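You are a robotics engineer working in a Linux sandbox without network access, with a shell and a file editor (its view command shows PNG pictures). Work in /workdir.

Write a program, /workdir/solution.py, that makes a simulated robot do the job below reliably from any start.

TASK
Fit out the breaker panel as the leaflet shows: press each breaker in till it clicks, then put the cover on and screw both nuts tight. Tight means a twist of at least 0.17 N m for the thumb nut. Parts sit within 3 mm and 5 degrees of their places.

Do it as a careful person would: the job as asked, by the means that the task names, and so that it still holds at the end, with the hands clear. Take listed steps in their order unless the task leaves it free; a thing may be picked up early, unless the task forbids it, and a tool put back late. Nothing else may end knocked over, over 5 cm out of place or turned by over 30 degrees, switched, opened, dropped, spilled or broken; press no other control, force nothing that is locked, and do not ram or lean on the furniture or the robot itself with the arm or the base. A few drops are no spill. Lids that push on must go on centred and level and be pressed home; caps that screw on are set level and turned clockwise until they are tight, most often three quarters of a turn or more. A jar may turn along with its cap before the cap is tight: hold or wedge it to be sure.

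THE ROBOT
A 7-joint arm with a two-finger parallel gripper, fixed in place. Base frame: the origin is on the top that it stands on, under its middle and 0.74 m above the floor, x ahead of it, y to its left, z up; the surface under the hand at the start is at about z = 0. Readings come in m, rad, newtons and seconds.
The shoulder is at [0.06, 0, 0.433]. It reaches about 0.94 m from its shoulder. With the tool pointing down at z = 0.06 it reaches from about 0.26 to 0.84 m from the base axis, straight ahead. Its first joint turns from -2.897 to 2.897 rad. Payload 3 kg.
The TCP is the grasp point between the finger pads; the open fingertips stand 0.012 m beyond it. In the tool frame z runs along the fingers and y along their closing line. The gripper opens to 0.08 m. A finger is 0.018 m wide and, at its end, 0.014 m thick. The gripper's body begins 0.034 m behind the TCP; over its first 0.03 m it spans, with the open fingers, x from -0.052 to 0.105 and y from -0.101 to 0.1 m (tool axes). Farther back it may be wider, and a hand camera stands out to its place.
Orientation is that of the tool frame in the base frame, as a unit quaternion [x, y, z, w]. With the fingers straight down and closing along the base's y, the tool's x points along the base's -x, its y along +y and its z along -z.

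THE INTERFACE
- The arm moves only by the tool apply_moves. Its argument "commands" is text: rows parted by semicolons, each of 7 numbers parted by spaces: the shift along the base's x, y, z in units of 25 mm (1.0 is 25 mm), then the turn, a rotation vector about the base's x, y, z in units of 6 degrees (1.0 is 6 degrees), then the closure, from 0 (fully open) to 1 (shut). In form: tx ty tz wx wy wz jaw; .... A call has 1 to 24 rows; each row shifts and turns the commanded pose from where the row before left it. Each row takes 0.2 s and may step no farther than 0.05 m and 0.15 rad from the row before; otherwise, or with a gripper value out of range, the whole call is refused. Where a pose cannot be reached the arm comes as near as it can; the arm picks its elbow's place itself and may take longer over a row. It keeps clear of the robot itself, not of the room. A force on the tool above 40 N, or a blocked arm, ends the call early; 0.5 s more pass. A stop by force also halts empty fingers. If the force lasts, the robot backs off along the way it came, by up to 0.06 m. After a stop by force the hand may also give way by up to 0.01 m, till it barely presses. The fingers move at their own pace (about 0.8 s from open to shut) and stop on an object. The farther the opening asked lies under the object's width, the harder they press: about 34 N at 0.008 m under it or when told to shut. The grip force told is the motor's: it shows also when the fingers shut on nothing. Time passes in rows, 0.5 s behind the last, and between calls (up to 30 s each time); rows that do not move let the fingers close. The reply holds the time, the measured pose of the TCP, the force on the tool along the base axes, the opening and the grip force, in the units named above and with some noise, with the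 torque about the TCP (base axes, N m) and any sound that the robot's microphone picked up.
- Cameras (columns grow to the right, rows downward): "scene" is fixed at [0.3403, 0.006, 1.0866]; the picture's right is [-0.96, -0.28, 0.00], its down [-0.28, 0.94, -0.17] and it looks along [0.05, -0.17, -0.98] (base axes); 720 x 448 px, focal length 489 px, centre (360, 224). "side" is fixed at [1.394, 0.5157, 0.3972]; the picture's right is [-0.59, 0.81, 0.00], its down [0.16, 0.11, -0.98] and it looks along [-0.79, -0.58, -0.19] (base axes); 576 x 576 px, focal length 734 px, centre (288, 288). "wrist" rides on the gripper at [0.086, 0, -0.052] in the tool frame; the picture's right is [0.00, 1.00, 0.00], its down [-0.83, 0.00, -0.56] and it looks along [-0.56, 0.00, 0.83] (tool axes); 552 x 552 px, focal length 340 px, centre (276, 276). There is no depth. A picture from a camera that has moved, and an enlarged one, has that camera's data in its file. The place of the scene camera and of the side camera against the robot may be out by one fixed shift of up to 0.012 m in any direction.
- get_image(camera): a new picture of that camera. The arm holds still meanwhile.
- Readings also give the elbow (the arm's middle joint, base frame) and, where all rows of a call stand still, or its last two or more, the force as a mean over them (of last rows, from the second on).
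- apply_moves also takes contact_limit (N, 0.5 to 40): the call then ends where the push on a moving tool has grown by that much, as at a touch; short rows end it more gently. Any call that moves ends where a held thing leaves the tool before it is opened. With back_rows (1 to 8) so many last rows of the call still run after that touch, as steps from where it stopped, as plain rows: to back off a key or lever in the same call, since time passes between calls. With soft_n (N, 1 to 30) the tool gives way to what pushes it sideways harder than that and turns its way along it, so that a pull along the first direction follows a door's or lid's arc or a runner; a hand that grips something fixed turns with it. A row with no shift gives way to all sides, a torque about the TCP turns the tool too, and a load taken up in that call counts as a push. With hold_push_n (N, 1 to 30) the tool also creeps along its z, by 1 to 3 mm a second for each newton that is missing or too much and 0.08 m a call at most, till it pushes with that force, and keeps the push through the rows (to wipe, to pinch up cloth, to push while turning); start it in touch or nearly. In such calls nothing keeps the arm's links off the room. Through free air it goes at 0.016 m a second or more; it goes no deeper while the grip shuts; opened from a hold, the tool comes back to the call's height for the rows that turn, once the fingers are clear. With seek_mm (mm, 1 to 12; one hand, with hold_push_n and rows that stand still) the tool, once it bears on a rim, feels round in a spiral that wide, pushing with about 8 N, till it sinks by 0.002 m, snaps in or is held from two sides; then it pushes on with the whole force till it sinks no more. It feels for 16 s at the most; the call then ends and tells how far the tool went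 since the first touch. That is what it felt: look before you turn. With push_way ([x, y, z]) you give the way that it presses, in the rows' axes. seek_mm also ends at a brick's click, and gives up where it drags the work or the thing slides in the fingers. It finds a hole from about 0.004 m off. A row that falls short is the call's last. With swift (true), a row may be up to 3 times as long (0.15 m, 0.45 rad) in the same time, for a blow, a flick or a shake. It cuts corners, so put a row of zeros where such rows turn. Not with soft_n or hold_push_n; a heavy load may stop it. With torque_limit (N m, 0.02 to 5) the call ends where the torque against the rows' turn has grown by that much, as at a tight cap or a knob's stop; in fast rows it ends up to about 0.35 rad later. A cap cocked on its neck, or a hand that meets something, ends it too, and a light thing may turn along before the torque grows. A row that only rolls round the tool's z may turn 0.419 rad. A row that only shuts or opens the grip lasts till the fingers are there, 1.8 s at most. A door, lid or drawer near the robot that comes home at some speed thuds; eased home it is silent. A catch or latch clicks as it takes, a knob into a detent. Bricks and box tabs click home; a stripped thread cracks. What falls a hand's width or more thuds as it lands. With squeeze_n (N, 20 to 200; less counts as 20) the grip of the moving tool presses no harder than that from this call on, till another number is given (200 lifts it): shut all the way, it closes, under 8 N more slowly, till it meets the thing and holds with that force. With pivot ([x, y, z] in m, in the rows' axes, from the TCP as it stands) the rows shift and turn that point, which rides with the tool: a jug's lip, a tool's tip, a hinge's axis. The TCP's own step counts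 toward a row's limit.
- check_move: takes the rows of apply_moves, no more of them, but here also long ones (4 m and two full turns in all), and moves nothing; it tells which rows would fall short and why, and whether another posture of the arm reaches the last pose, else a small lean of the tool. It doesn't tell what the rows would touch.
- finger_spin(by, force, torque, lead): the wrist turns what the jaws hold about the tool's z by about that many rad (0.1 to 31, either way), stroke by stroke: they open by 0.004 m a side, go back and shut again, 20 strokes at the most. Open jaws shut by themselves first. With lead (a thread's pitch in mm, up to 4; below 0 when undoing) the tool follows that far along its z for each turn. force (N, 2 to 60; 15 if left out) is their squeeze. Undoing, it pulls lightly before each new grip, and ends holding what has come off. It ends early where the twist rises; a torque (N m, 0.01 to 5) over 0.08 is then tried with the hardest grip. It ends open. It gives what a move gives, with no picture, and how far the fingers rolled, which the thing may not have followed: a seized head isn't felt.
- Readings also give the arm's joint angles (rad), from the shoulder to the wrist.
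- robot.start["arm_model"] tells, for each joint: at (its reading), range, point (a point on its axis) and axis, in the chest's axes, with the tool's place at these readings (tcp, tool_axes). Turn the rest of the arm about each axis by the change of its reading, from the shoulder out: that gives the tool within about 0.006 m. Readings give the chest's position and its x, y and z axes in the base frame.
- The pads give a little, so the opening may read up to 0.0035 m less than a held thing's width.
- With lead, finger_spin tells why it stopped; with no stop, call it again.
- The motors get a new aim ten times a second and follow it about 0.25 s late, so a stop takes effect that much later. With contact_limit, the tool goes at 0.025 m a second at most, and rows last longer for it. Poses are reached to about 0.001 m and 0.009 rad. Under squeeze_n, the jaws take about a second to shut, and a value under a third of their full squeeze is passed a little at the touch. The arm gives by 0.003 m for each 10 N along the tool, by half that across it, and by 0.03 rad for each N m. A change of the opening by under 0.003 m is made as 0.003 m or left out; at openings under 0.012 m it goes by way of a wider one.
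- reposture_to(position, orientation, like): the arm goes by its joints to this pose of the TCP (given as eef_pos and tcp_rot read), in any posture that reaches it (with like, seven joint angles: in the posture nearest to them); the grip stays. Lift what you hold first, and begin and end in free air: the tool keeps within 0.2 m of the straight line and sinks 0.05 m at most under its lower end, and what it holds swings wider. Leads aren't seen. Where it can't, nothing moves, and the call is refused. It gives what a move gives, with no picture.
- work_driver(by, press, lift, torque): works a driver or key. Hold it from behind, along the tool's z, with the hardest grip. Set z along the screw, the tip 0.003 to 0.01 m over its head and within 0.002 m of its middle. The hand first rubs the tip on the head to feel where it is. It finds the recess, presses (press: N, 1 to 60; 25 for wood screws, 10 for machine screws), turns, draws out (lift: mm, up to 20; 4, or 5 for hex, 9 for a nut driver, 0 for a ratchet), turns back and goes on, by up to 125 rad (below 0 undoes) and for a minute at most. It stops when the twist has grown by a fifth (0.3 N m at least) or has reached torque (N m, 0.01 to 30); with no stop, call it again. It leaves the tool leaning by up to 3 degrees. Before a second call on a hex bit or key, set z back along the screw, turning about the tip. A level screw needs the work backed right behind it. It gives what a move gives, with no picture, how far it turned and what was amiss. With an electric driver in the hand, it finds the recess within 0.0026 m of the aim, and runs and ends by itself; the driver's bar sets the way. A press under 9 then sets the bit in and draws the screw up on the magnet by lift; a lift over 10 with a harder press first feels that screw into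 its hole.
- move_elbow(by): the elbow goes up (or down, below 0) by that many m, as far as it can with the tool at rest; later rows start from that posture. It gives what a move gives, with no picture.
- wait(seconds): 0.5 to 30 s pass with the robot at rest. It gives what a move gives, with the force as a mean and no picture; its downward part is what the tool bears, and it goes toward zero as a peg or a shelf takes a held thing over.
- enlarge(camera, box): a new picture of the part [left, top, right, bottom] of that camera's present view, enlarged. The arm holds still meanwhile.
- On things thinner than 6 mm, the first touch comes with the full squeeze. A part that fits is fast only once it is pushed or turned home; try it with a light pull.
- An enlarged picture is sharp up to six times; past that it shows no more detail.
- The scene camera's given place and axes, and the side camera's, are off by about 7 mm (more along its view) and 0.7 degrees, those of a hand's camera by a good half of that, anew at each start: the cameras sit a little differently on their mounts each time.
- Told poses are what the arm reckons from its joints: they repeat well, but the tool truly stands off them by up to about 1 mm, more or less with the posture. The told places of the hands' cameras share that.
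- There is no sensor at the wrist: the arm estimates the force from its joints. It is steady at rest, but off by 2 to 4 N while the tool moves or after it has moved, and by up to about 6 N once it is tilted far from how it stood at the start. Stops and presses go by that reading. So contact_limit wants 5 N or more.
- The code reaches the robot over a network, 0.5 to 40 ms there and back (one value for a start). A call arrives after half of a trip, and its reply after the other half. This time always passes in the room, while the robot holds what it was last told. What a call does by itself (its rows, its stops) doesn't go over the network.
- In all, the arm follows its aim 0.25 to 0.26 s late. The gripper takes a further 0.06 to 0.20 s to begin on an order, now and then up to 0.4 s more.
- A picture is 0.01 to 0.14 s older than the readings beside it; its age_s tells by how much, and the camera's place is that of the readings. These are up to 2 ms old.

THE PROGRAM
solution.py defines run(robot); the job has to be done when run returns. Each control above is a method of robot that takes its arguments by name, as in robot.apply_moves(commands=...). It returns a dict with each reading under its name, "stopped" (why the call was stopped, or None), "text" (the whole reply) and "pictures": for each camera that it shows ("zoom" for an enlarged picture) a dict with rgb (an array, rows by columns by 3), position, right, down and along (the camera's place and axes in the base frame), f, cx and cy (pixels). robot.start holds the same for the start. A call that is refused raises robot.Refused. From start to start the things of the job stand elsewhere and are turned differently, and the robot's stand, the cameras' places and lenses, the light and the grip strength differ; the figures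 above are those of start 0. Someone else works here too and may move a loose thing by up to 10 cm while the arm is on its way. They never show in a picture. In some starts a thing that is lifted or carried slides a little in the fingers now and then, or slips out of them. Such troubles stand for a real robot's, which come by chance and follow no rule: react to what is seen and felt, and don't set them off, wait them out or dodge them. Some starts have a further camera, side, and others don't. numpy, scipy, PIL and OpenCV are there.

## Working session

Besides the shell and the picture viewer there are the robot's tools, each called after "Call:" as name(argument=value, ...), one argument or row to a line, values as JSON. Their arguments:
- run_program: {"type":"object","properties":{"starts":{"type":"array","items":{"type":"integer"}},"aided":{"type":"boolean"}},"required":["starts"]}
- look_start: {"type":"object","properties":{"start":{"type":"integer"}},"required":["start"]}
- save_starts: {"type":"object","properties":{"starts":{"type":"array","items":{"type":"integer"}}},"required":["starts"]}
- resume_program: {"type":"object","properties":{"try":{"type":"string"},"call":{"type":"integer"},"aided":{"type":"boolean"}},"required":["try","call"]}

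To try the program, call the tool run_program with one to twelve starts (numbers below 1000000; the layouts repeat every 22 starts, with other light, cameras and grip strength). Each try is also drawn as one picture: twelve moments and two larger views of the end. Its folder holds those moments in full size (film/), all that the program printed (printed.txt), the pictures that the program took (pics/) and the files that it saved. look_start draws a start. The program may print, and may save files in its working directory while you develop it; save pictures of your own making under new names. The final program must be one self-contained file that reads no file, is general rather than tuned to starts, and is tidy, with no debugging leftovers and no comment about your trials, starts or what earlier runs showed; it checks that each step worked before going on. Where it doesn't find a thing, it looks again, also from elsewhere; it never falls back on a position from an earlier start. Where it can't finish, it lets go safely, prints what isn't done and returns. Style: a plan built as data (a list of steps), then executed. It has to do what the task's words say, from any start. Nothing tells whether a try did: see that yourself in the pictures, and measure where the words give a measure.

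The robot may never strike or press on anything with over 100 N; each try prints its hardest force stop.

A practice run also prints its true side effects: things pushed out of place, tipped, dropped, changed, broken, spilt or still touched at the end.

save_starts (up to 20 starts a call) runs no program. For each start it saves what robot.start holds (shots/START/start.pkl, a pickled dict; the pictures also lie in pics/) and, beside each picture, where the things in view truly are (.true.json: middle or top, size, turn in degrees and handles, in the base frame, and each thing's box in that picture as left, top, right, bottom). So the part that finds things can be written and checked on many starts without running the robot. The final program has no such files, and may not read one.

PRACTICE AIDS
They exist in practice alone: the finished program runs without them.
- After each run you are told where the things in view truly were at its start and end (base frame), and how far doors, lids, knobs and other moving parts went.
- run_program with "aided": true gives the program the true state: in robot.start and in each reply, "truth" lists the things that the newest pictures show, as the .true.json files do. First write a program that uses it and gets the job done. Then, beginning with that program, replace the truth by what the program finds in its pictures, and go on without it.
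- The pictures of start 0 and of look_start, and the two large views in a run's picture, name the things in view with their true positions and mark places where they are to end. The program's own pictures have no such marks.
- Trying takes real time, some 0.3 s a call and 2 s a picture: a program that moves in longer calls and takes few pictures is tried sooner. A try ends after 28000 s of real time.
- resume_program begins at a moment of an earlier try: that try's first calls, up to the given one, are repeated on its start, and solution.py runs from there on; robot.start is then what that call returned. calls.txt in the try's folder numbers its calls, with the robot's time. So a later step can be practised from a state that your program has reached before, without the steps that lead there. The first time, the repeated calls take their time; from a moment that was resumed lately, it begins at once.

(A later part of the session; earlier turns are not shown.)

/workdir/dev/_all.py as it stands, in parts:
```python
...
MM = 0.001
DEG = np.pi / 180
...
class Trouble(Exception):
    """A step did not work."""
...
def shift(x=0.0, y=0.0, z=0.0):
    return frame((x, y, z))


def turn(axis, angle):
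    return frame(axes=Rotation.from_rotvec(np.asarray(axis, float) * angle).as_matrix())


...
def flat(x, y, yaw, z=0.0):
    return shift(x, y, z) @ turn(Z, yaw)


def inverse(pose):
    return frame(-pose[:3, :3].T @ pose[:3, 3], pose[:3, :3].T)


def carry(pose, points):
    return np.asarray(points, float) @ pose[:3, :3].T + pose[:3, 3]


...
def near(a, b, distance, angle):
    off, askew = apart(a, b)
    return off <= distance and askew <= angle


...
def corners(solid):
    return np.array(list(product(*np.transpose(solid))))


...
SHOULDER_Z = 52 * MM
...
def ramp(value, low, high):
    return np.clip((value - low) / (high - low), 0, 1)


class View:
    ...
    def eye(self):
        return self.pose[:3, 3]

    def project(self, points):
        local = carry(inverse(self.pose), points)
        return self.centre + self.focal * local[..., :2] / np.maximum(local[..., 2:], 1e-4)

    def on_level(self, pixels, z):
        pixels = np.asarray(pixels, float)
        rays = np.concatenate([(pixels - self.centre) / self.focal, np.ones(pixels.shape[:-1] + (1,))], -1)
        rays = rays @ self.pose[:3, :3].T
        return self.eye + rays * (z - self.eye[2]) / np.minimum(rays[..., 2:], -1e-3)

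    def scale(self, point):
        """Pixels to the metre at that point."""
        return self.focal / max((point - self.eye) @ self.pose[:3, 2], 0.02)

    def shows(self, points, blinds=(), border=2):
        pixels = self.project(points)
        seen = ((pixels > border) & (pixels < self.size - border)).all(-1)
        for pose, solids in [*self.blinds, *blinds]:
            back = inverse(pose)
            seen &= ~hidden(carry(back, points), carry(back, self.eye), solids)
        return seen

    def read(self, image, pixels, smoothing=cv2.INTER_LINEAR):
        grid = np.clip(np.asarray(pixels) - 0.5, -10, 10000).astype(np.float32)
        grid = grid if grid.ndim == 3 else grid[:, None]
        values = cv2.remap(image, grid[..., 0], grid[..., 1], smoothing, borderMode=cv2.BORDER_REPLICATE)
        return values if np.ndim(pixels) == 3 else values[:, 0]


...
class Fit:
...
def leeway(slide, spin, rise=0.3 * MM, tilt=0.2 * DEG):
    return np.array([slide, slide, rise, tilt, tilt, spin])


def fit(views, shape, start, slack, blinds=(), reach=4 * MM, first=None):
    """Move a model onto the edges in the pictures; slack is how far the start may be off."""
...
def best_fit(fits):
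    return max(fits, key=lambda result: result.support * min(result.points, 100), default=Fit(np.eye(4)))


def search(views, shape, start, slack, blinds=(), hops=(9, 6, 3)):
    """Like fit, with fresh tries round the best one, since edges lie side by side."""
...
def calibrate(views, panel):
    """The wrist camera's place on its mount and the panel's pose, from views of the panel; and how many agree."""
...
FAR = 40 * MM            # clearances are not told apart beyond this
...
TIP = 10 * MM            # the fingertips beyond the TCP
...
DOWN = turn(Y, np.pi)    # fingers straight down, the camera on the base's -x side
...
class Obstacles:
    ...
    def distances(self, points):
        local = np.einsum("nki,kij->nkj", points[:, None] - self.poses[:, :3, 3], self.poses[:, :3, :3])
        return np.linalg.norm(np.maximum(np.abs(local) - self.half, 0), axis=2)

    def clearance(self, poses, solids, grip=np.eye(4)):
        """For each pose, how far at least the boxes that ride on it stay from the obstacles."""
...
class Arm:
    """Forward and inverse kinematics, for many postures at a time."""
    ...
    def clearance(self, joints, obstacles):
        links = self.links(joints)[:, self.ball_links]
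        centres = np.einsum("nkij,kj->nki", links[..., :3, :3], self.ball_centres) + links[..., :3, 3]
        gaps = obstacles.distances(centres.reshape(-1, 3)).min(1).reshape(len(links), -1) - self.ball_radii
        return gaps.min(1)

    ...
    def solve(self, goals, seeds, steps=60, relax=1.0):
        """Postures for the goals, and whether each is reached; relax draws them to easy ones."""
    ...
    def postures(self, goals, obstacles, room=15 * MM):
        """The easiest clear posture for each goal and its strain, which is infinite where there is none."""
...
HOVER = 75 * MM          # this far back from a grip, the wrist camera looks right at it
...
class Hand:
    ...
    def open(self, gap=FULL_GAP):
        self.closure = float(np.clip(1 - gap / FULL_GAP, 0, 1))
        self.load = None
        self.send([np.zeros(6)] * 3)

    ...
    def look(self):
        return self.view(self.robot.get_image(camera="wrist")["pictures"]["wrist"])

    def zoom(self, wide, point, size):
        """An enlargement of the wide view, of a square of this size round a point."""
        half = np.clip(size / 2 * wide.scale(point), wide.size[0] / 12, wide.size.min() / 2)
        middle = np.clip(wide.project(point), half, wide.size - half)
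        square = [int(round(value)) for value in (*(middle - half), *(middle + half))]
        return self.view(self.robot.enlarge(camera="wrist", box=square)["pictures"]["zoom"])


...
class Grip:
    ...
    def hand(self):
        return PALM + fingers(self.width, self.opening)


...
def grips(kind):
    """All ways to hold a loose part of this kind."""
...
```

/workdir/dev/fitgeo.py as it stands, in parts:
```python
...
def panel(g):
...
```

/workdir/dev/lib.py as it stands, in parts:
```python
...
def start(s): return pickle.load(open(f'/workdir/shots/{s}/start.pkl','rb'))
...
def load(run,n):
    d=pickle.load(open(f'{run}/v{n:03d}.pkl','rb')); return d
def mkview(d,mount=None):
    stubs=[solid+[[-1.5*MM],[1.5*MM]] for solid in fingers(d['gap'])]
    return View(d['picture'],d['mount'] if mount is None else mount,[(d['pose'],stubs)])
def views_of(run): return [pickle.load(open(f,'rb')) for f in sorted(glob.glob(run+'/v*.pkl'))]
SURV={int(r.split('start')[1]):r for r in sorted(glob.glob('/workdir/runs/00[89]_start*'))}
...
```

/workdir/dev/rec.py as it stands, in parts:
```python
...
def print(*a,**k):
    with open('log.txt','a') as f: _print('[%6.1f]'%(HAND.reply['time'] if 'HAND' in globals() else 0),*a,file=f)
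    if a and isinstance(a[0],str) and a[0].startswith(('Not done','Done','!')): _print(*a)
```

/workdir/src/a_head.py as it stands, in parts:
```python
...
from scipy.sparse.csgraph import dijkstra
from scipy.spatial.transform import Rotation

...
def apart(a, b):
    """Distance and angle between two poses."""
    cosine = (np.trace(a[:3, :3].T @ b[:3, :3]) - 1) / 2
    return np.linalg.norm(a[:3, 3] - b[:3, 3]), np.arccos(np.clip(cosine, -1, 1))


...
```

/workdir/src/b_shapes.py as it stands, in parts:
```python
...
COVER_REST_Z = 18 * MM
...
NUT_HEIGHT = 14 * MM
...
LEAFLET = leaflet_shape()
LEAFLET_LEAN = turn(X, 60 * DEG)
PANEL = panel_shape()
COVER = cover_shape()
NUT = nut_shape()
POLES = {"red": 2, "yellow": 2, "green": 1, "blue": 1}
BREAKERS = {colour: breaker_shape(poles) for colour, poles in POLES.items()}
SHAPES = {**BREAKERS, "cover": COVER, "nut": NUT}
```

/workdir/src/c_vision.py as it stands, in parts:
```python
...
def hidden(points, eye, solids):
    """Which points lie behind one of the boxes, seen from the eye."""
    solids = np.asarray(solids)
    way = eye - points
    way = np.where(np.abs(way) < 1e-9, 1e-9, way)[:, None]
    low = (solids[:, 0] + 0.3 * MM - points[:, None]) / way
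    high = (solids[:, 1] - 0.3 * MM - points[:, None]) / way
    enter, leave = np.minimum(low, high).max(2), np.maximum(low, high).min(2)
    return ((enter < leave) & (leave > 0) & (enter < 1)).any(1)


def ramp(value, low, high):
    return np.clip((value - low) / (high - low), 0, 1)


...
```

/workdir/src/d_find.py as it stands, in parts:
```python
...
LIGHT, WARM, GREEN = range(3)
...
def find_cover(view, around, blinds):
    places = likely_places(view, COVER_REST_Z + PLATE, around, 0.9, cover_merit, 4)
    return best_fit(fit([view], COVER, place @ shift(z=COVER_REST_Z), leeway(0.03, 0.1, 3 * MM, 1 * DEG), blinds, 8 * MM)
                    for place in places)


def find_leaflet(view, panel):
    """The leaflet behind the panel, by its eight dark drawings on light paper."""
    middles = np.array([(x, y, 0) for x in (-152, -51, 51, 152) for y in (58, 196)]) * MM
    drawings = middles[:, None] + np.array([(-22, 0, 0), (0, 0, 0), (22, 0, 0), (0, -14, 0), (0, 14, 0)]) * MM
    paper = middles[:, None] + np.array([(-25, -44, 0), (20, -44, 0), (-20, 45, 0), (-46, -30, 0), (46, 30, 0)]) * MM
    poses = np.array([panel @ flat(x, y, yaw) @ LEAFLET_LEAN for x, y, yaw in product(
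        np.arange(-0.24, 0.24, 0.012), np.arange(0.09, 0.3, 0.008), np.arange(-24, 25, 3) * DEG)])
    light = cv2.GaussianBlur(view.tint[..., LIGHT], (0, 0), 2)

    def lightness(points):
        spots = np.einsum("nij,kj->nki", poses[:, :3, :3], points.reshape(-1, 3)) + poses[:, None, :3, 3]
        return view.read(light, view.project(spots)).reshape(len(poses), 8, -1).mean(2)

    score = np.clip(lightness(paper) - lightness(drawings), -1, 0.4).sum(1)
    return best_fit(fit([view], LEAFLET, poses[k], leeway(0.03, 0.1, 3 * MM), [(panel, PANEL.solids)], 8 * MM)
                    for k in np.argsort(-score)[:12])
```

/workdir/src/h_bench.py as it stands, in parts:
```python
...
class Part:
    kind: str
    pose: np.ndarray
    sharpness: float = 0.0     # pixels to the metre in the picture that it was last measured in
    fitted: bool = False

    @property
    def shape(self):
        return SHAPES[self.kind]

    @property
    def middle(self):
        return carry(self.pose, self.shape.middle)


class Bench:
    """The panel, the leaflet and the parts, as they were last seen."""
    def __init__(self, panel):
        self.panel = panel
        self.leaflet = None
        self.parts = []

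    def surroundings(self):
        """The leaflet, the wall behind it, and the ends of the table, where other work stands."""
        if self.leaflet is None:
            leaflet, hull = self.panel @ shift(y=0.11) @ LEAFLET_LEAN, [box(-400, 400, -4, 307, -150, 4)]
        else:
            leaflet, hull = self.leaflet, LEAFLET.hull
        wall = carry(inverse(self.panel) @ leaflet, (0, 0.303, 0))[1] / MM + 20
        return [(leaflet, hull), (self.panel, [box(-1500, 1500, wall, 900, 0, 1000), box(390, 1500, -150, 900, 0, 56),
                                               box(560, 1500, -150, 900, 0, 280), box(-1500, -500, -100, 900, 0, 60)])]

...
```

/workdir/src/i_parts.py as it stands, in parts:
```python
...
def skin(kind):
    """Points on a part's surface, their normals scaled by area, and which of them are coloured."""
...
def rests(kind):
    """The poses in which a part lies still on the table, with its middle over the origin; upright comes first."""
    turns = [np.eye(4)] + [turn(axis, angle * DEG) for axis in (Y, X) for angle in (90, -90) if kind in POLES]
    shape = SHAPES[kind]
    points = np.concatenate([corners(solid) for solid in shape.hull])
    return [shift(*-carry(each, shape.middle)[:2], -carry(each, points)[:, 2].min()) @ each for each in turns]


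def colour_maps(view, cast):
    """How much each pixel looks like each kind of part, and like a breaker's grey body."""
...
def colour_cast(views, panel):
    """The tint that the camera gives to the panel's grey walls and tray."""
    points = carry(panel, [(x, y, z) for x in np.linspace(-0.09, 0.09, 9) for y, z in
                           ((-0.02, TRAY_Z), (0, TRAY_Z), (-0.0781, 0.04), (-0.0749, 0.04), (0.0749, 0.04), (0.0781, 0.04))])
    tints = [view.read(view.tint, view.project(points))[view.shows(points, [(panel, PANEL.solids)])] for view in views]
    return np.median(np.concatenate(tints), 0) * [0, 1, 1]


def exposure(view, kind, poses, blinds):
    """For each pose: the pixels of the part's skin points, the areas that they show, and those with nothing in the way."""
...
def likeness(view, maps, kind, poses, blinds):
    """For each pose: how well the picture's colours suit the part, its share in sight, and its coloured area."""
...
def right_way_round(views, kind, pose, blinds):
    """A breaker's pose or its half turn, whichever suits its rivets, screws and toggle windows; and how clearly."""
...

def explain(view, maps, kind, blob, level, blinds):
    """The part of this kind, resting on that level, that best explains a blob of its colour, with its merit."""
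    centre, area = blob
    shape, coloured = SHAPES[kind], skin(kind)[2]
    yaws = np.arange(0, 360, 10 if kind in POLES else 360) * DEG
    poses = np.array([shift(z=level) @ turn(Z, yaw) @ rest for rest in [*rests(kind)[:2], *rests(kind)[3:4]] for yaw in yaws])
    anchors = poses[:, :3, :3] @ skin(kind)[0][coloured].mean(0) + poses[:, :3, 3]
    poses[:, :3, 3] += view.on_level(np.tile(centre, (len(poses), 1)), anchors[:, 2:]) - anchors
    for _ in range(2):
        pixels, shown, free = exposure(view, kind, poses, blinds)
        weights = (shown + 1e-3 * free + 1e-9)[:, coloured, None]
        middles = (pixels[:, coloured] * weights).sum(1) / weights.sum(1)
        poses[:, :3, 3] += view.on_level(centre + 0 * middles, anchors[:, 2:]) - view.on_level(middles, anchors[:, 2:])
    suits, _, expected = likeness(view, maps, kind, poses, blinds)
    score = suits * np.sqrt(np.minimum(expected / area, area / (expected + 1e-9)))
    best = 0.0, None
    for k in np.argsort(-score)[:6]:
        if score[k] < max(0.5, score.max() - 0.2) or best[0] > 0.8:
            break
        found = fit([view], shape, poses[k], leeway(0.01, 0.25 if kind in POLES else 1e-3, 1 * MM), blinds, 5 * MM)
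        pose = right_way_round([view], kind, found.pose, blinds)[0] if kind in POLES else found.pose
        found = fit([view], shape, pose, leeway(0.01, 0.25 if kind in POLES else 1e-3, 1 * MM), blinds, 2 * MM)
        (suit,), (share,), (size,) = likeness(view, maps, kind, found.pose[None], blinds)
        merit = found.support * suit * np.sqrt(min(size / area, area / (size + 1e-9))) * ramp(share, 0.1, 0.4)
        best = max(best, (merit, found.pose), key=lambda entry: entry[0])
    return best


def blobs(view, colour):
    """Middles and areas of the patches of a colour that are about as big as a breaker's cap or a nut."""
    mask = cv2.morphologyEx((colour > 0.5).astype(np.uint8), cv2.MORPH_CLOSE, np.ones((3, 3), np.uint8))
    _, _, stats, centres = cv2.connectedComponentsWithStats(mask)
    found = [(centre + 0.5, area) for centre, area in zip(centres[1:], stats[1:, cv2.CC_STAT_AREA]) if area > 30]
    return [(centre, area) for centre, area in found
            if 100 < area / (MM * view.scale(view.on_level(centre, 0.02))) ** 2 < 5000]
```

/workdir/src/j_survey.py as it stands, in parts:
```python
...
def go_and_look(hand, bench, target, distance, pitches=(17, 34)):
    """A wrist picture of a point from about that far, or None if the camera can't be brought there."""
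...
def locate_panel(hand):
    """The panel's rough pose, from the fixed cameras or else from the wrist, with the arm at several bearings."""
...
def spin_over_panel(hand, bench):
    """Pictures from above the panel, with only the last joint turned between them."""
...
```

```bash
cd /workdir; python3 - <<'E'
p='/workdir/src/i_parts.py'; s=open(p).read()
a=s.index('def explain'); b=s.index('def blobs')
s=s[:a]+'''def refine(view, maps, kind, area, pose, blinds):
    """A part's pose fitted to the picture, with a merit from its edges, its colours and the size of its blob."""
    slack = leeway(0.01, 0.25 if kind in POLES else 1e-3, 1 * MM)
    found = fit([view], SHAPES[kind], pose, slack, blinds, 5 * MM)
    if kind in POLES:
        other, clearness = right_way_round([view], kind, found.pose, blinds)
        found = fit([view], SHAPES[kind], other if clearness > 0.3 else found.pose, slack, blinds, 2 * MM)
    (suits,), (share,), (size,) = likeness(view, maps, kind, found.pose[None], blinds)
    merit = found.support * suits * min(size / area, area / (size + 1e-9)) ** 0.5 * ramp(share, 0.1, 0.4)
    if kind == "nut":
        hole, *face = view.read(view.tint, view.project(carry(found.pose, [(0, 0, NUT_HEIGHT), *skin(kind)[0][:16]])))[:, LIGHT]
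        merit *= ramp(np.median(face) - hole, 0, 0.25) * ramp(size / area, 0.55, 0.8)
    return merit, found.pose


def explain(view, maps, kind, blob, level, blinds):
    """The part of this kind, resting on that level, that best explains a blob of its colour, with its merit."""
    centre, area = blob
    points, _, coloured = skin(kind)
    yaws = np.arange(0, 360, 10 if kind in POLES else 360) * DEG
    poses = np.array([shift(z=level) @ turn(Z, yaw) @ rest for rest in rests(kind)[::2] for yaw in yaws])
    anchors = poses[:, :3, :3] @ points[coloured].mean(0) + poses[:, :3, 3]
    aims = view.on_level(np.tile(centre, (len(poses), 1)), anchors[:, 2:])
    poses[:, :3, 3] += aims - anchors
    for _ in range(2):
        pixels, shown, free = exposure(view, kind, poses, blinds)
        weights = (shown + 1e-3 * free + 1e-9)[:, coloured, None]
        poses[:, :3, 3] += aims - view.on_level((pixels[:, coloured] * weights).sum(1) / weights.sum(1), anchors[:, 2:])
    suits, _, expected = likeness(view, maps, kind, poses, blinds)
    score = suits * np.minimum(expected / area, area / (expected + 1e-9)) ** 0.5
    best = 0.0, poses[0]
    for k in np.argsort(-score)[:6]:
        if score[k] > max(0.5, score.max() - 0.2) and best[0] < 0.75:
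            best = max(best, refine(view, maps, kind, area, poses[k], blinds), key=lambda entry: entry[0])
    return best


'''+s[b:]
s=s.replace("for axis in (Y, X) for angle in (90, -90) if kind in POLES]","for axis in (Y, X) for angle in (-90, 90) if kind in POLES]")
s=s.replace('''    mask = cv2.morphologyEx((colour > 0.5).astype(np.uint8), cv2.MORPH_CLOSE, np.ones((3, 3), np.uint8))
''','''    bridge = max(3, int(2 * MM * view.scale(view.on_level(view.size / 2, 0.02))) | 1)
    mask = cv2.morphologyEx((colour > 0.5).astype(np.uint8), cv2.MORPH_CLOSE, np.ones((bridge, bridge), np.uint8))
''').replace("** 2 < 5000]","** 2 < 8000]")
open(p,'w').write(s)
E
git -C /workdir status 2>/dev/null | head -1; mv src/h_bench.py src/j_bench.py; mv src/i_parts.py src/h_parts.py; mv src/j_survey.py src/k_survey.py
python3 - <<'E'
p='/workdir/src/j_bench.py'; s=open(p).read()
s=s.replace('''    sharpness: float = 0.0     # pixels to the metre in the picture that it was last measured in
    fitted: bool = False
''','''    quality: float = 0.0       # of the sighting that gave the pose
    seen: int = 0              # the number of the last picture that showed it
    fitted: bool = False
''')
s=s.replace('''        self.parts = []

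''','''        self.parts = []
        self.cast = np.zeros(3)
        self.pictures = 0

    def loose(self, kind):
        return [part for part in self.parts if part.kind == kind and not part.fitted]

    def missing(self):
        return [kind for kind, count in KIT.items() if sum(part.kind == kind for part in self.parts) < count]

''',1)
s=s.rstrip()+'''

    def on_table(self, point):
        """Whether a point lies where the kit's parts can be: before the wall and short of the other work."""
        x, y, _ = carry(inverse(self.panel), point)
        return -0.48 < x < 0.34 and -0.48 < y < 0.3

    def take_in(self, view, enlarge):
        """Bring the parts up to date from a wrist picture; enlarge(point, size) gives a closer view for new ones."""
        self.pictures += 1
        maps = colour_maps(view, self.cast)
        self.follow_cover(view)
        for kind in (*POLES, "nut"):
            for blob in blobs(view, maps[kind]):
                self.follow_blob(view, maps, kind, blob, enlarge)
            for part in self.loose(kind):
                (suits,), (share,), (size,) = likeness(view, maps, kind, part.pose[None], self.blinds(part))
                if part.seen < self.pictures and suits < 0.25 and share > 0.6 and size > 80:
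                    self.parts.remove(part)
            spare = sum(part.kind == kind for part in self.parts) - KIT[kind]
            for part in sorted(self.loose(kind), key=lambda part: (part.seen, part.quality))[:max(spare, 0)]:
                self.parts.remove(part)

    def owner(self, view, kind, pixel):
        """The known part of this kind whose colour should show at the pixel."""
        points, _, coloured = skin(kind)
        misses = {part: np.linalg.norm(view.project(carry(part.pose, points[coloured])) - pixel, axis=1).min()
                  / view.scale(part.middle) for part in self.parts if part.kind == kind}
        return min((part for part in misses if misses[part] < 10 * MM), key=misses.get, default=None)

    def follow_blob(self, view, maps, kind, blob, enlarge):
        part = self.owner(view, kind, blob[0])
        blinds, level = self.blinds(part), self.panel[2, 3]
        spot = view.on_level(blob[0], 0.06 if kind in POLES else 0.009)
        if part.fitted if part else not (self.on_table(spot) and view.shows(spot[None], blinds)[0]):
            return
        merit, pose = refine(view, maps, kind, blob[1], part.pose, blinds) if part else (0.0, None)
        if merit < 0.6:
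            merit, pose = max((merit + 0.05, pose), explain(view, maps, kind, blob, level, blinds), key=lambda entry: entry[0])
        if merit < 0.3:
            return
        middle = carry(pose, SHAPES[kind].middle)
        sharpness = view.scale(middle)
        known = part and near(part.pose, pose, 5 * MM, 8 * DEG)
        if not known and sharpness < 2000:
            close = enlarge(middle, 0.16 if kind in POLES else 0.08)
            maps, sharpness = colour_maps(close, self.cast), close.scale(middle)
            points, _, coloured = skin(kind)
            expected = close.project(carry(pose, points[coloured].mean(0)))
            blob = min(blobs(close, maps[kind]), key=lambda each: np.linalg.norm(each[0] - expected) / each[1] ** 0.5, default=None)
            if blob is None:
                return
            merit, pose = refine(close, maps, kind, blob[1], pose, blinds)
            if merit < 0.7:
                merit, pose = max((merit, pose), explain(close, maps, kind, blob, level, blinds), key=lambda entry: entry[0])
        if not known and merit < 0.5:
            return
        if part is None:
            part = Part(kind, pose)
            self.parts.append(part)
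        quality = merit * min(sharpness, 2000) / 2000
        if not known or quality > 0.7 * part.quality:
            part.pose, part.quality = pose, quality
        part.seen = self.pictures

    def follow_cover(self, view):
        part = next((part for part in self.parts if part.kind == "cover"), None)
        blinds = self.blinds(part)
        if part and (part.fitted or view.shows(carry(part.pose, COVER.edges).mean(1), blinds).mean() < 0.5):
            return
        found = fit([view], COVER, part.pose, leeway(0.01, 0.05, 3 * MM, 1 * DEG), blinds) if part else Fit(np.eye(4))
        around = carry(self.panel, (0.25, 0, 0))
        if found.support < 0.6 and view.shows(around[None])[0]:
            found = best_fit([found, find_cover(view, around, blinds)])
        if found.support > 0.6 and found.points > 150:
            if part is None:
                part = Part("cover", found.pose)
                self.parts.append(part)
            part.pose, part.quality, part.seen = found.pose, found.support, self.pictures


'''
open(p,'w').write(s)
p='/workdir/src/b_shapes.py'; s=open(p).read()
s=s.replace('''"nut": NUT}
''','''"nut": NUT}
KIT = {"red": 1, "yellow": 1, "green": 2, "blue": 2, "cover": 1, "nut": 2}
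''')
open(p,'w').write(s)
p='/workdir/src/d_find.py'; s=open(p).read()
s=s.replace('''    return best_fit(fit([view], COVER, place @ shift(z=COVER_REST_Z), leeway(0.03, 0.1, 3 * MM, 1 * DEG), blinds, 8 * MM)
                    for place in places)''','''    slack = leeway(0.03, 0.1, 3 * MM, 1 * DEG)
    rough = best_fit(fit([view], COVER, place @ shift(z=COVER_REST_Z), slack, blinds, 8 * MM) for place in places)
    return search([view], COVER, rough.pose, slack, blinds, (6, 3)) if rough.support > 0.4 else rough''')
a=s.index('def find_leaflet')
s=s[:a]+'''def find_leaflet(views, panel):
    """The leaflet behind the panel, by its eight dark drawings on light paper."""
    middles = np.array([(x, y, 0) for x in (-152, -51, 51, 152) for y in (58, 196)]) * MM
    drawings = middles[:, None] + np.array([(-22, 0, 0), (0, 0, 0), (22, 0, 0), (0, -14, 0), (0, 14, 0)]) * MM
    paper = middles[:, None] + np.array([(-25, -44, 0), (20, -44, 0), (-20, 45, 0), (-46, -30, 0), (46, 30, 0)]) * MM
    poses = np.array([panel @ flat(x, y, yaw) @ LEAFLET_LEAN for x, y, yaw in product(
        np.arange(-0.24, 0.24, 0.012), np.arange(0.09, 0.3, 0.008), np.arange(-24, 25, 3) * DEG)])
    spots = np.einsum("nij,kj->nki", poses[:, :3, :3], np.r_[paper, drawings].reshape(-1, 3)) + poses[:, None, :3, 3]
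    score = np.zeros(len(poses))
    for view in views:
        pixels = view.project(spots)
        light = view.read(cv2.GaussianBlur(view.tint[..., LIGHT], (0, 0), 2), pixels).reshape(len(poses), 2, 8, -1).mean(3)
        inside = ((pixels > 0) & (pixels < view.size)).reshape(len(poses), 2, 8, -1).all((1, 3))
        score += (np.clip(light[:, 0] - light[:, 1], -0.4, 0.4) * inside).sum(1)
    slack, blinds = leeway(0.03, 0.1, 3 * MM), [(panel, PANEL.solids[:5])]
    rough = best_fit(fit(views, LEAFLET, poses[k], slack, blinds, 8 * MM) for k in np.argsort(-score)[:6])
    return best_fit(fit(views, LEAFLET, rough.pose @ shift(x), slack, blinds, 6 * MM) for x in (-0.101, 0, 0.101))


'''
open(p,'w').write(s)
p='/workdir/src/k_survey.py'; s=open(p).read()
s=s.rstrip()+'''


def observe(hand, bench, view=None):
    """Take a wrist picture, unless one is given, and bring the bench up to date from it."""
    view = view or hand.look()
    bench.take_in(view, lambda point, size: hand.zoom(view, point, size))
    return view


def survey(hand):
    """Find the panel, calibrate the wrist camera on it, and find the leaflet and the loose parts."""
    bench = Bench(locate_panel(hand))
    views = spin_over_panel(hand, bench)
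    hand.mount, bench.panel, _ = calibrate(views, bench.panel)
    bench.cast = colour_cast(views, bench.panel)
    for x, y in ((0, 0.13), (0.25, -0.02), (0.02, -0.2), (-0.24, -0.15), (-0.22, 0.08)):
        view = go_and_look(hand, bench, carry(bench.panel, (x, y, 0)), 0.36)
        if view:
            views.append(view)
            if bench.leaflet is None:
                found = find_leaflet(views, bench.panel)
                bench.leaflet = found.pose if found.support > 0.5 else None
            observe(hand, bench, view)
    hand.mount, bench.panel, agreeing = calibrate(views, bench.panel)
    if agreeing < 3:
        raise Trouble("the pictures of the panel disagree")
    hunt(hand, bench, bench.panel[:3, 3], lambda: not bench.missing())
    return bench


def hunt(hand, bench, around, enough):
    """Look the table over, beginning near a point, until enough has been found."""
    spots = carry(bench.panel, [(x, y, 0) for x in (-0.33, -0.18, 0, 0.18) for y in (-0.32, -0.15, 0, 0.13)])
    for spot in [around, *sorted(spots, key=lambda spot: np.linalg.norm(spot - around))]:
        if enough():
            return
        view = go_and_look(hand, bench, spot, 0.28)
        if view:
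            observe(hand, bench, view)


'''
open(p,'w').write(s)
E
cat > dev/t_det.py <<'E'
exec(open('/workdir/dev/lib.py').read())
import sys
C=pickle.load(open('dev/cal.pkl','rb')); W={}
def fakezoom(v,point,size):
    half=np.clip(size/2*v.scale(point),46,276); mid=np.clip(v.project(point),half,v.size-half); k=276/half
    M=np.array([[k,0,-(mid[0]-half)*k+(k-1)/2],[0,k,-(mid[1]-half)*k+(k-1)/2]])
    rgb=cv2.warpAffine(v.rgb,M,(552,552),flags=cv2.INTER_CUBIC)
    c=(v.centre-(mid-half))*k
    return v
for s in map(int,sys.argv[1:]):
    D=[d for d in views_of(SURV[s]) if d['bench']]; m,pan=C[s]
    V=[mkview(d,m) for d in D]; t0=time.time()
    T={(t['name'],tuple(t['centre'])):t for d in D for t in d['truth']}.values()
    L=find_leaflet(V[:5],pan); tl=time.time()-t0
    b=Bench(pan); b.leaflet=L.pose; b.cast=colour_cast(V[:4],pan)
    for i in (4,8,7,6,5):
        v=V[i]; b.take_in(v,lambda p,z:v)
    out=[]
    for p in b.parts:
        e=min([np.linalg.norm(p.middle-t['centre']) for t in T if t['name'].startswith(p.kind+' ') and 'breaker' in t['name'] or t['name'] in('thumb '+p.kind,'panel '+p.kind)])
        out.append('%s%s %.2f/%.0f'%('!' if e>.006 else '',p.kind[0],p.quality,e*1000))
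    lt=[np.linalg.norm(carry(L.pose,(0,.1515,0))+0.022*carry(inverse(np.eye(4)),pan[:3,1])-t['centre']) for t in T if 'leaflet' in t['name']]
    print('start',s,'%.1f/%.1fs'%(tl,time.time()-t0),'leaf %.2f'%L.support,np.round(lt,3),'missing',b.missing(),', '.join(out))
    W[s]=(pan,L.pose,[(p.kind,p.pose) for p in b.parts])
pickle.dump(W,open('dev/worlds.pkl','wb'))
E
python3 dev/t_det.py 0 1 3 4 5 8 9 11 13 14 15
```

```text
start 0 2.4/19.4s leaf 0.96 [0.004] missing [] !c 0.70/15, g 0.32/1, b 0.26/1, n 0.44/1, r 0.28/1, y 0.29/1, n 0.40/2, g 0.33/1, b 0.38/1
start 1 2.4/25.8s leaf 0.58 [0.008] missing ['green'] !c 0.61/18, y 0.30/2, g 0.26/1, n 0.31/2, n 0.30/2, b 0.22/3, r 0.30/2, b 0.27/2
start 3 2.3/20.2s leaf 0.96 [0.004] missing [] y 0.28/1, g 0.30/1, b 0.39/1, n 0.45/1, c 0.97/1, g 0.33/1, n 0.35/1, r 0.50/1, b 0.32/1
start 4 2.6/18.4s leaf 0.55 [0.007] missing [] !c 0.65/6, y 0.42/2, g 0.43/2, n 0.36/2, b 0.27/2, r 0.38/3, g 0.44/2, n 0.38/2, b 0.28/2
start 5 2.1/22.7s leaf 0.95 [0.004] missing [] y 0.33/3, n 0.32/4, n 0.33/2, c 0.91/3, g 0.27/2, g 0.41/3, b 0.26/2, r 0.43/3, b 0.50/3
start 8 2.2/22.4s leaf 0.92 [0.004] missing [] c 0.92/3, g 0.38/2, n 0.36/2, n 0.30/2, y 0.30/2, r 0.30/2, g 0.29/3, b 0.47/3, b 0.27/2
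start 9 2.8/21.9s leaf 0.85 [0.005] missing ['nut'] c 0.94/3, r 0.32/3, g 0.29/3, b 0.37/3, b 0.40/3, n 0.43/2, y 0.29/4, g 0.31/3
start 11 3.3/24.9s leaf 0.96 [0.005] missing [] c 0.99/2, r 0.37/1, g 0.44/1, b 0.35/1, n 0.37/1, n 0.44/2, y 0.30/2, b 0.36/1, g 0.43/2
start 13 3.0/19.5s leaf 0.69 [0.1] missing [] b 0.43/3, n 0.35/3, n 0.27/3, c 0.90/2, y 0.40/2, g 0.39/3, r 0.32/3, g 0.43/3, b 0.35/3
start 14 2.5/16.6s leaf 0.96 [0.005] missing [] y 0.29/2, b 0.33/1, n 0.39/1, n 0.41/1, c 0.97/2, r 0.32/2, g 0.42/1, g 0.43/1, b 0.35/1
start 15 2.7/19.7s leaf 0.78 [0.005] missing [] c 0.90/4, g 0.34/1, b 0.29/2, n 0.23/2, n 0.23/2, b 0.24/2, r 0.43/2, y 0.30/1, g 0.41/2
```

```bash
cd /workdir; python3 - <<'E'
p='/workdir/src/d_find.py'; s=open(p).read()
s=s.replace("(6, 3)) if rough.support > 0.4 else rough","(14, 7, 3)) if rough.support > 0.4 else rough")
s=s.replace('''    return best_fit(fit(views, LEAFLET, rough.pose @ shift(x), slack, blinds, 6 * MM) for x in (-0.101, 0, 0.101))''','''    rough = search(views, LEAFLET, rough.pose, slack, blinds, (14, 7))
    return best_fit(search(views, LEAFLET, rough.pose @ shift(x), slack, blinds, (7,)) for x in (-0.101, 0, 0.101))''')
open(p,'w').write(s)
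p='/workdir/src/j_bench.py'; s=open(p).read()
a=s.index('        found = fit([view], COVER')
s=s[:a]+'''        found = search([view], COVER, part.pose, leeway(0.01, 0.05, 3 * MM, 1 * DEG), blinds, (4,)) if part else Fit(np.eye(4))
        around = carry(self.panel, (0.25, 0, 0))
        if found.support < 0.75 and view.shows(around[None])[0]:
            found = best_fit([found, find_cover(view, around, blinds)])
        if found.support > 0.6 and found.points > 150:
            if part is None:
                part = Part("cover", found.pose)
                self.parts.append(part)
            if found.support > min(0.8, part.quality) or not near(found.pose, part.pose, 20 * MM, 10 * DEG):
                part.pose, part.quality = found.pose, found.support
            part.seen = self.pictures


'''
open(p,'w').write(s)
E
python3 dev/t_det.py 0 1 3 4 5 8 9 11 13 14 15; python3 -m cProfile -s cumtime dev/t_det.py 3 | head -30 | cut -c1-150; python3 dev/t_det.py 0 1 3 4 5 8 9 11 13 14 15 >/dev/null
```

```text
start 0 4.2/21.5s leaf 0.95 [0.004] missing [] c 0.94/1, g 0.32/1, b 0.26/1, n 0.44/1, r 0.28/1, y 0.29/1, n 0.40/2, g 0.33/1, b 0.38/1
start 1 5.3/24.7s leaf 0.84 [0.004] missing ['green'] c 0.88/2, y 0.30/2, g 0.26/1, n 0.31/2, n 0.30/2, b 0.22/3, r 0.30/2, b 0.27/2
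start 3 3.4/20.5s leaf 0.97 [0.004] missing [] y 0.28/1, g 0.30/1, b 0.39/1, n 0.45/1, c 0.98/1, g 0.33/1, n 0.35/1, r 0.50/1, b 0.32/1
start 4 5.5/16.9s leaf 0.88 [0.003] missing [] c 0.88/2, y 0.42/2, g 0.43/2, n 0.36/2, b 0.27/2, r 0.38/3, g 0.44/2, n 0.38/2, b 0.28/2
start 5 3.1/21.6s leaf 0.95 [0.004] missing [] y 0.33/3, n 0.32/4, n 0.33/2, c 0.91/3, g 0.27/2, g 0.41/3, b 0.26/2, r 0.43/3, b 0.50/3
start 8 4.2/20.6s leaf 0.94 [0.004] missing [] c 0.92/3, g 0.38/2, n 0.36/2, n 0.30/2, y 0.30/2, r 0.30/2, g 0.29/3, b 0.47/3, b 0.27/2
start 9 4.7/19.0s leaf 0.85 [0.005] missing ['nut'] c 0.94/3, r 0.32/3, g 0.29/3, b 0.37/3, b 0.40/3, n 0.43/2, y 0.29/4, g 0.31/3
start 11 3.3/16.8s leaf 0.96 [0.005] missing [] c 0.99/2, r 0.37/1, g 0.44/1, b 0.35/1, n 0.37/1, n 0.44/2, y 0.30/2, b 0.36/1, g 0.43/2
start 13 4.0/15.5s leaf 0.91 [0.006] missing [] b 0.43/3, n 0.35/3, n 0.27/3, c 0.90/2, y 0.40/2, g 0.39/3, r 0.32/3, g 0.43/3, b 0.35/3
start 14 4.1/13.5s leaf 0.93 [0.004] missing [] y 0.29/2, b 0.33/1, n 0.39/1, n 0.41/1, c 0.97/2, r 0.32/2, g 0.42/1, g 0.43/1, b 0.35/1
start 15 5.3/18.5s leaf 0.78 [0.005] missing [] c 0.90/4, g 0.34/1, b 0.29/2, n 0.23/2, n 0.23/2, b 0.24/2, r 0.43/2, y 0.30/1, g 0.41/2
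start 3 4.2/26.1s leaf 0.97 [0.004] missing [] y 0.28/1, g 0.30/1, b 0.39/1, n 0.45/1, c 0.98/1, g 0.33/1, n 0.35/1, r 0.50/1, b 0.32/1
         4229728 function calls (4209652 primitive calls) in 26.808 seconds

   Ordered by: cumulative time

   ncalls  tottime  percall  cumtime  percall filename:lineno(function)
    418/1    0.007    0.000   26.817   26.817 {built-in method builtins.exec}
        1    0.002    0.002   26.817   26.817 t_det.py:1(<module>)
        5    0.002    0.000   21.843    4.369 _all.py:1066(take_in)
       97    0.004    0.000   19.646    0.203 _all.py:1089(follow_blob)
       39    0.054    0.001   17.135    0.439 _all.py:974(explain)
     3152    0.217    0.000   13.693    0.004 _all.py:278(shows)
    27264    5.318    0.000   13.063    0.000 _all.py:227(hidden)
      283    0.388    0.001   12.429    0.044 _all.py:357(fit)
      131    0.008    0.000    9.698    0.074 _all.py:959(refine)
      278    0.358    0.001    9.659    0.035 _all.py:921(exposure)
     2567    1.407    0.001    9.289    0.004 _all.py:293(match_edges)
   116547    8.080    0.000    8.080    0.000 {method 'reduce' of 'numpy.ufunc' objects}
        1    0.160    0.160    4.211    4.211 _all.py:496(find_leaflet)
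    29954    0.032    0.000    3.665    0.000 {method 'max' of 'numpy.ndarray' objects}
    29954    0.018    0.000    3.634    0.000 _methods.py:41(_amax)
    27380    0.024    0.000    3.598    0.000 {method 'min' of 'numpy.ndarray' objects}
    27380    0.015    0.000    3.574    0.000 _methods.py:45(_amin)
      200    0.018    0.000    3.505    0.018 _all.py:935(likeness)
19997/14914    0.013    0.000    2.987    0.000 {built-in method builtins.max}
      8/6    0.000    0.000    2.975    0.496 _all.py:381(best_fit)
        5    0.000    0.000    2.035    0.407 _all.py:1124(follow_cover)
        2    0.000    0.000    1.998    0.999 _all.py:489(find_cover)
        6    0.000    0.000    1.972    0.329 _all.py:385(search)
     7443    0.276    0.000    1.766    0.000 _all.py:323(edge_errors)
```

```bash
cd /workdir; python3 - <<'E'
p='/workdir/src/c_vision.py'; s=open(p).read()
a=s.index('    solids = np.asarray(solids)'); b=s.index('def ramp')
s=s[:a]+'''    solids = np.asarray(solids) + [[0.3 * MM], [-0.3 * MM]]
    way = eye - points
    way[np.abs(way) < 1e-9] = 1e-9
    enter, leave = 0.0, 1.0
    for k in range(3):
        low, high = ((solids[:, side, k, None] - points[:, k]) / way[:, k] for side in (0, 1))
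        enter, leave = np.maximum(enter, np.minimum(low, high)), np.minimum(leave, np.maximum(low, high))
    return (enter < leave).any(0)


'''+s[b:]
open(p,'w').write(s)
E
cat > src/l_plan.py <<'E'
# ---------------------------------------------------------------- choosing grips and places

LIFT = 50 * MM


@dataclass
class Hold:
    """A grip on a part at some pose, with the posture that reaches it."""
    grip: Grip
    pose: np.ndarray
    cost: float
    joints: np.ndarray = None

    @property
    def tool(self):
        return self.pose @ self.grip.pose


def fitting_grips(kind):
    """The grips in which a part goes into its place."""
    if kind == "cover":
        return [grip for grip in grips(kind) if grip.pose[2, 2] < -0.8]
    if kind == "nut":
        return [grip for grip in grips(kind) if grip.pose[2, 2] < -0.999]
    return [Grip(shift(z=SHOULDER_Z + TIP + 1.5 * MM) @ turn(Z, yaw) @ DOWN, 44 * MM, cost)
            for yaw, cost in ((np.pi, 0), (0, 0.5))]


def righting_grips(kind, rest):
    """The best grips that take a breaker from this way of lying and can stand it upright."""
    best = {}
    for grip in sorted(grips(kind), key=lambda grip: grip.cost):
        if max((rest @ grip.pose)[2, 2], grip.pose[2, 2]) < -0.62 and lowest(rest @ grip.pose, grip.hand)[0] > 3 * MM:
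            best.setdefault(tuple(np.sign(grip.pose[:3, 1].round(1))), grip)
    return list(best.values())


def lowest(tools, solids):
    points = np.concatenate([corners(solid) for solid in solids])
    tools = np.reshape(tools, (-1, 4, 4))
    return (tools[:, 2, :3] @ points.T).min(1) + tools[:, 2, 3]


def with_room(holds, obstacles, level):
    """The holds that leave the hand clear, there and on its ways in and out, dearer the tighter they are."""
    clear = []
    for width in {hold.grip.width for hold in holds}:
        group = [hold for hold in holds if hold.grip.width == width]
        hand, tools = group[0].grip.hand, np.array([hold.tool for hold in group])
        height = lowest(tools, hand) - level
        room = np.where((height > 2.2 * MM) & (tools[:, 2, 2] < -0.3), FAR, 0)
        for before, after, spare in ((np.eye(4), np.eye(4), 0), (np.eye(4), shift(z=-HOVER), 6 * MM),
                                     (np.eye(4), shift(z=-HOVER / 3), 0), (shift(z=LIFT), np.eye(4), 3 * MM)):
            some = room > 2.5 * MM
            room[some] = np.minimum(room[some], obstacles.clearance(before @ tools[some] @ after, hand) - spare)
        clear += [Hold(hold.grip, hold.pose, hold.cost + 2 * ramp(-gap, -12 * MM, 0) ** 2 + 0.5 * ramp(-low, -5 * MM, -2 * MM))
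                  for hold, gap, low in zip(group, room, height) if gap > 2.5 * MM]
    return sorted(clear, key=lambda hold: hold.cost)


def in_reach(arm, holds, obstacles):
    """The holds that the arm reaches, with their postures, dearer the more awkward those are."""
    if not holds:
        return []
    tools = np.array([hold.tool for hold in holds])
    joints, strain = arm.postures(tools, obstacles, 12 * MM)
    for goals in (tools @ shift(z=-HOVER), shift(z=LIFT) @ tools):
        ends, reached = arm.solve(goals, joints, 14, 0)
        strain[~reached | (np.abs(ends - joints).max(1) > 0.7) | (arm.clearance(ends, obstacles) < 15 * MM)] = np.inf
    return sorted((Hold(hold.grip, hold.pose, hold.cost + extra, posture)
                   for hold, posture, extra in zip(holds, joints, strain) if np.isfinite(extra)), key=lambda hold: hold.cost)


def holds_on(arm, bench, part, choice, *ignored):
    """How the part can be taken where it lies: the best hold for each direction of the hand."""
    holds = [Hold(grip, part.pose, grip.cost) for grip in choice if part.pose[2, :3] @ grip.pose[:3, 2] < -0.55]
    best = {}
    for hold in with_room(holds, bench.obstacles(part, *ignored, table=False), bench.level):
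        best.setdefault((hold.grip.width, *hold.grip.pose[:3, 1:3].round(2).flat), hold)
    return in_reach(arm, list(best.values()), bench.obstacles(part, *ignored))


def free_spots(arm, bench, part, shun=None):
    """Roomy places on the table, apart from each other, that the arm reaches with ease."""
    grid = carry(bench.panel, [(x, y, 0.012) for x in np.arange(-0.36, 0.3, 0.015) for y in np.arange(-0.33, 0.2, 0.015)])
    grid = grid[Delaunay(bench.footing).find_simplex(grid[:, :2]) >= 0]
    obstacles = bench.obstacles(part, table=False)
    room = np.minimum(*(obstacles.distances(grid + rise * Z).min(1) for rise in (0, 0.04)))
    radius = np.linalg.norm(grid[:, :2] - arm.points[0][:2], axis=1)
    cost = 40 * np.maximum(0.14 - room, 0) + 10 * np.maximum(np.abs(radius - 0.5) - 0.08, 0)
    cost += np.linalg.norm(grid - part.middle, axis=1)
    cost[room < (0.04 if part.kind == "nut" else 0.062)] = np.inf
    if shun is not None:
        cost[np.linalg.norm(grid - shun, axis=1) < 0.17] = np.inf
    spots = []
    while len(spots) < 8 and np.isfinite(cost.min()):
        spots.append((shift(*grid[cost.argmin(), :2], bench.level), cost.min()))
        cost[np.linalg.norm(grid - grid[cost.argmin()], axis=1) < 0.05] = np.inf
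    return spots


def best_set_down(arm, bench, part, picks, rest, onward, shun=None):
    """The best pair of holds that puts the part down in that rest where one of the onward grips can take it."""
    things, obstacles = bench.obstacles(part, table=False), bench.obstacles(part)
    picks = [pick for pick in picks if (rest @ pick.grip.pose)[2, 2] < -0.3
             and lowest(rest @ pick.grip.pose, pick.grip.hand)[0] > 2.5 * MM][:6]
    if not picks:
        return None
    poses = [(spot @ turn(Z, yaw * DEG) @ rest, cost) for spot, cost in free_spots(arm, bench, part, shun) for yaw in range(0, 360, 20)]
    takes = with_room([Hold(grip, pose, cost) for pose, cost in poses for grip in onward], things, bench.level)
    takes = list({id(hold.pose): hold for hold in reversed(in_reach(arm, takes[:160], obstacles))}.values())
    pick_of = {id(pick.grip): pick for pick in picks}
    puts = with_room([Hold(pick.grip, take.pose, pick.cost + take.cost + 0.5 * apart(pick.pose, take.pose)[1])
                      for pick in picks for take in takes], things, bench.level)
    for first in range(0, min(len(puts), 450), 150):
        reached = in_reach(arm, puts[first:first + 150], obstacles)
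        if reached:
            put = min(reached, key=lambda put: put.cost + 0.15 * np.abs(put.joints - pick_of[id(put.grip)].joints).sum())
            return pick_of[id(put.grip)], put
    return None


def plan_shift(arm, bench, part, shun=None):
    """A pick and a set-down that bring the part nearer to being ready for its place, or None."""
    picks, (upright, *others) = holds_on(arm, bench, part, grips(part.kind)), rests(part.kind)
    plan = best_set_down(arm, bench, part, picks, upright, fitting_grips(part.kind), shun)
    for rest in sorted(others, key=lambda rest: -rest[2, :3] @ part.pose[2, :3])[:3]:
        plan = plan or best_set_down(arm, bench, part, picks, rest, righting_grips(part.kind, rest), shun)
    return plan


E
python3 - <<'E'
p='/workdir/src/j_bench.py'; s=open(p).read()
s=s.replace('''        self.pictures = 0

''','''        self.pictures = 0
        self.footing = [np.zeros(2)]     # points that are known to lie on the table

    @property
    def level(self):
        return self.panel[2, 3]

''',1)
s=s.replace("blinds, level = self.blinds(part), self.panel[2, 3]","blinds = self.blinds(part)").replace("blob, level, blinds","blob, self.level, blinds")
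open(p,'w').write(s)
p='/workdir/src/a_head.py'; s=open(p).read()
s=s.replace("from scipy.spatial.transform","from scipy.spatial import Delaunay\nfrom scipy.spatial.transform"); open(p,'w').write(s)
E
cat > dev/t_plan.py <<'E'
exec(open('/workdir/dev/lib.py').read())
import sys
W=pickle.load(open('dev/worlds.pkl','rb'))
def lean(h): return np.degrees(np.arccos(-h.tool[2,2]))
for s in map(int,sys.argv[1:]):
    pan,leaf,parts=W[s]; b=Bench(pan); b.leaflet=leaf; b.parts=[Part(k,p) for k,p in parts]; arm=Arm(start(s))
    b.footing+=[p.middle[:2] for p in b.parts]+list(carry(pan,corners(PANEL.hull[4]))[:,:2])+[leaf[:2,3]]
    print('start',s)
    for kind in ('red','green','blue','green','yellow','blue','cover','nut','nut'):
        L=b.loose(kind)
        if not L: continue
        part=L[0]; t0=time.time(); txt='%-6s (%.2f,%.2f) r%.2f up%s:'%(kind,*carry(inverse(pan),part.middle)[:2],np.linalg.norm(part.middle[:2]-[.06,0]),'xyz'[np.abs(part.pose[2,:3]).argmax()])
        for _ in range(4):
            up=part.pose[2,2]>.9
            H=holds_on(arm,b,part,fitting_grips(kind)) if up else []
            if H: txt+=' FIT c%.1f w%d l%d'%(H[0].cost,H[0].grip.width*1000,lean(H[0])); break
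            pl=plan_shift(arm,b,part) if kind!='cover' else None
            if not pl: txt+=' STUCK'; break
            a,c=pl; part.pose=c.pose
            txt+=' [w%d l%d c%.1f -> up%s l%d c%.1f (%.2f,%.2f) dq%.1f]'%(a.grip.width*1000,lean(a),a.cost,'xyz'[np.abs(part.pose[2,:3]).argmax()],lean(c),c.cost,*carry(inverse(pan),part.middle)[:2],np.abs(a.joints-c.joints).max())
        b.parts.remove(part)
        print('  ',txt,'%.1fs'%(time.time()-t0))
E
python3 dev/t_plan.py 0 1 13
```

```text
start 0
   red    (-0.08,-0.20) r0.39 upx: [w44 l20 c1.5 -> upz l70 c4.9 (-0.09,-0.24) dq1.3] FIT c0.0 w44 l0 2.8s
   green  (-0.12,0.11) r0.57 upz: FIT c0.0 w44 l0 0.0s
   blue   (0.03,-0.20) r0.28 upx: [w65 l44 c1.1 -> upy l44 c2.9 (-0.05,-0.22) dq3.2] [w24 l45 c0.5 -> upz l45 c2.3 (-0.05,-0.22) dq3.0] FIT c0.0 w44 l0 2.9s
   green  (-0.34,-0.11) r0.65 upx: [w44 l20 c1.9 -> upz l70 c4.2 (-0.05,-0.22) dq3.5] FIT c0.0 w44 l0 2.2s
   yellow (-0.22,-0.24) r0.51 upx: [w44 l50 c1.4 -> upz l40 c2.5 (-0.11,-0.22) dq3.1] FIT c0.0 w44 l0 3.6s
   blue   (-0.33,0.18) r0.78 upx: STUCK 0.3s
   cover  (0.23,0.01) r0.31 upz: FIT c1.0 w12 l0 0.9s
   nut    (-0.23,0.03) r0.61 upz: FIT c0.3 w24 l0 0.2s
   nut    (-0.24,-0.15) r0.55 upz: FIT c0.3 w24 l0 0.1s
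start 1
   red    (-0.31,-0.01) r0.85 upx: STUCK 0.7s
   green  (-0.09,0.11) r0.70 upx: STUCK 0.2s
   blue   (-0.04,-0.24) r0.55 upx: [w44 l40 c1.8 -> upz l50 c2.9 (-0.04,-0.22) dq2.4] FIT c0.0 w44 l0 2.4s/workdir/dev/t_plan.py:4: RuntimeWarning: invalid value encountered in arccos
  def lean(h): return np.degrees(np.arccos(-h.tool[2,2]))
Traceback (most recent call last):
  File "/workdir/dev/t_plan.py", line 20, in <module>
    txt+=' [w%d l%d c%.1f -> up%s l%d c%.1f (%.2f,%.2f) dq%.1f]'%(a.grip.width*1000,lean(a),a.cost,'xyz'[np.abs(part.pose[2,:3]).argmax()],lean(c),c.cost,*carry(inverse(pan),part.middle)[:2],np.abs(a.joints-c.joints).max())
         ~~~~~~~~~~~~~~~~~~~~~~~~~~~~~~~~~~~~~~~~~~~~~~~~~~~~~~~^~~~~~~~~~~~~~~~~~~~~~~~~~~~~~~~~~~~~~~~~~~~~~~~~~~~~~~~~~~~~~~~~~~~~~~~~~~~~~~~~~~~~~~~~~~~~~~~~~~~~~~~~~~~~~~~~~~~~~~~~~~~~~~~~~~~~~~~~~~~~~~~~~~~~~~~~~~~~~~
ValueError: cannot convert float NaN to integer
```

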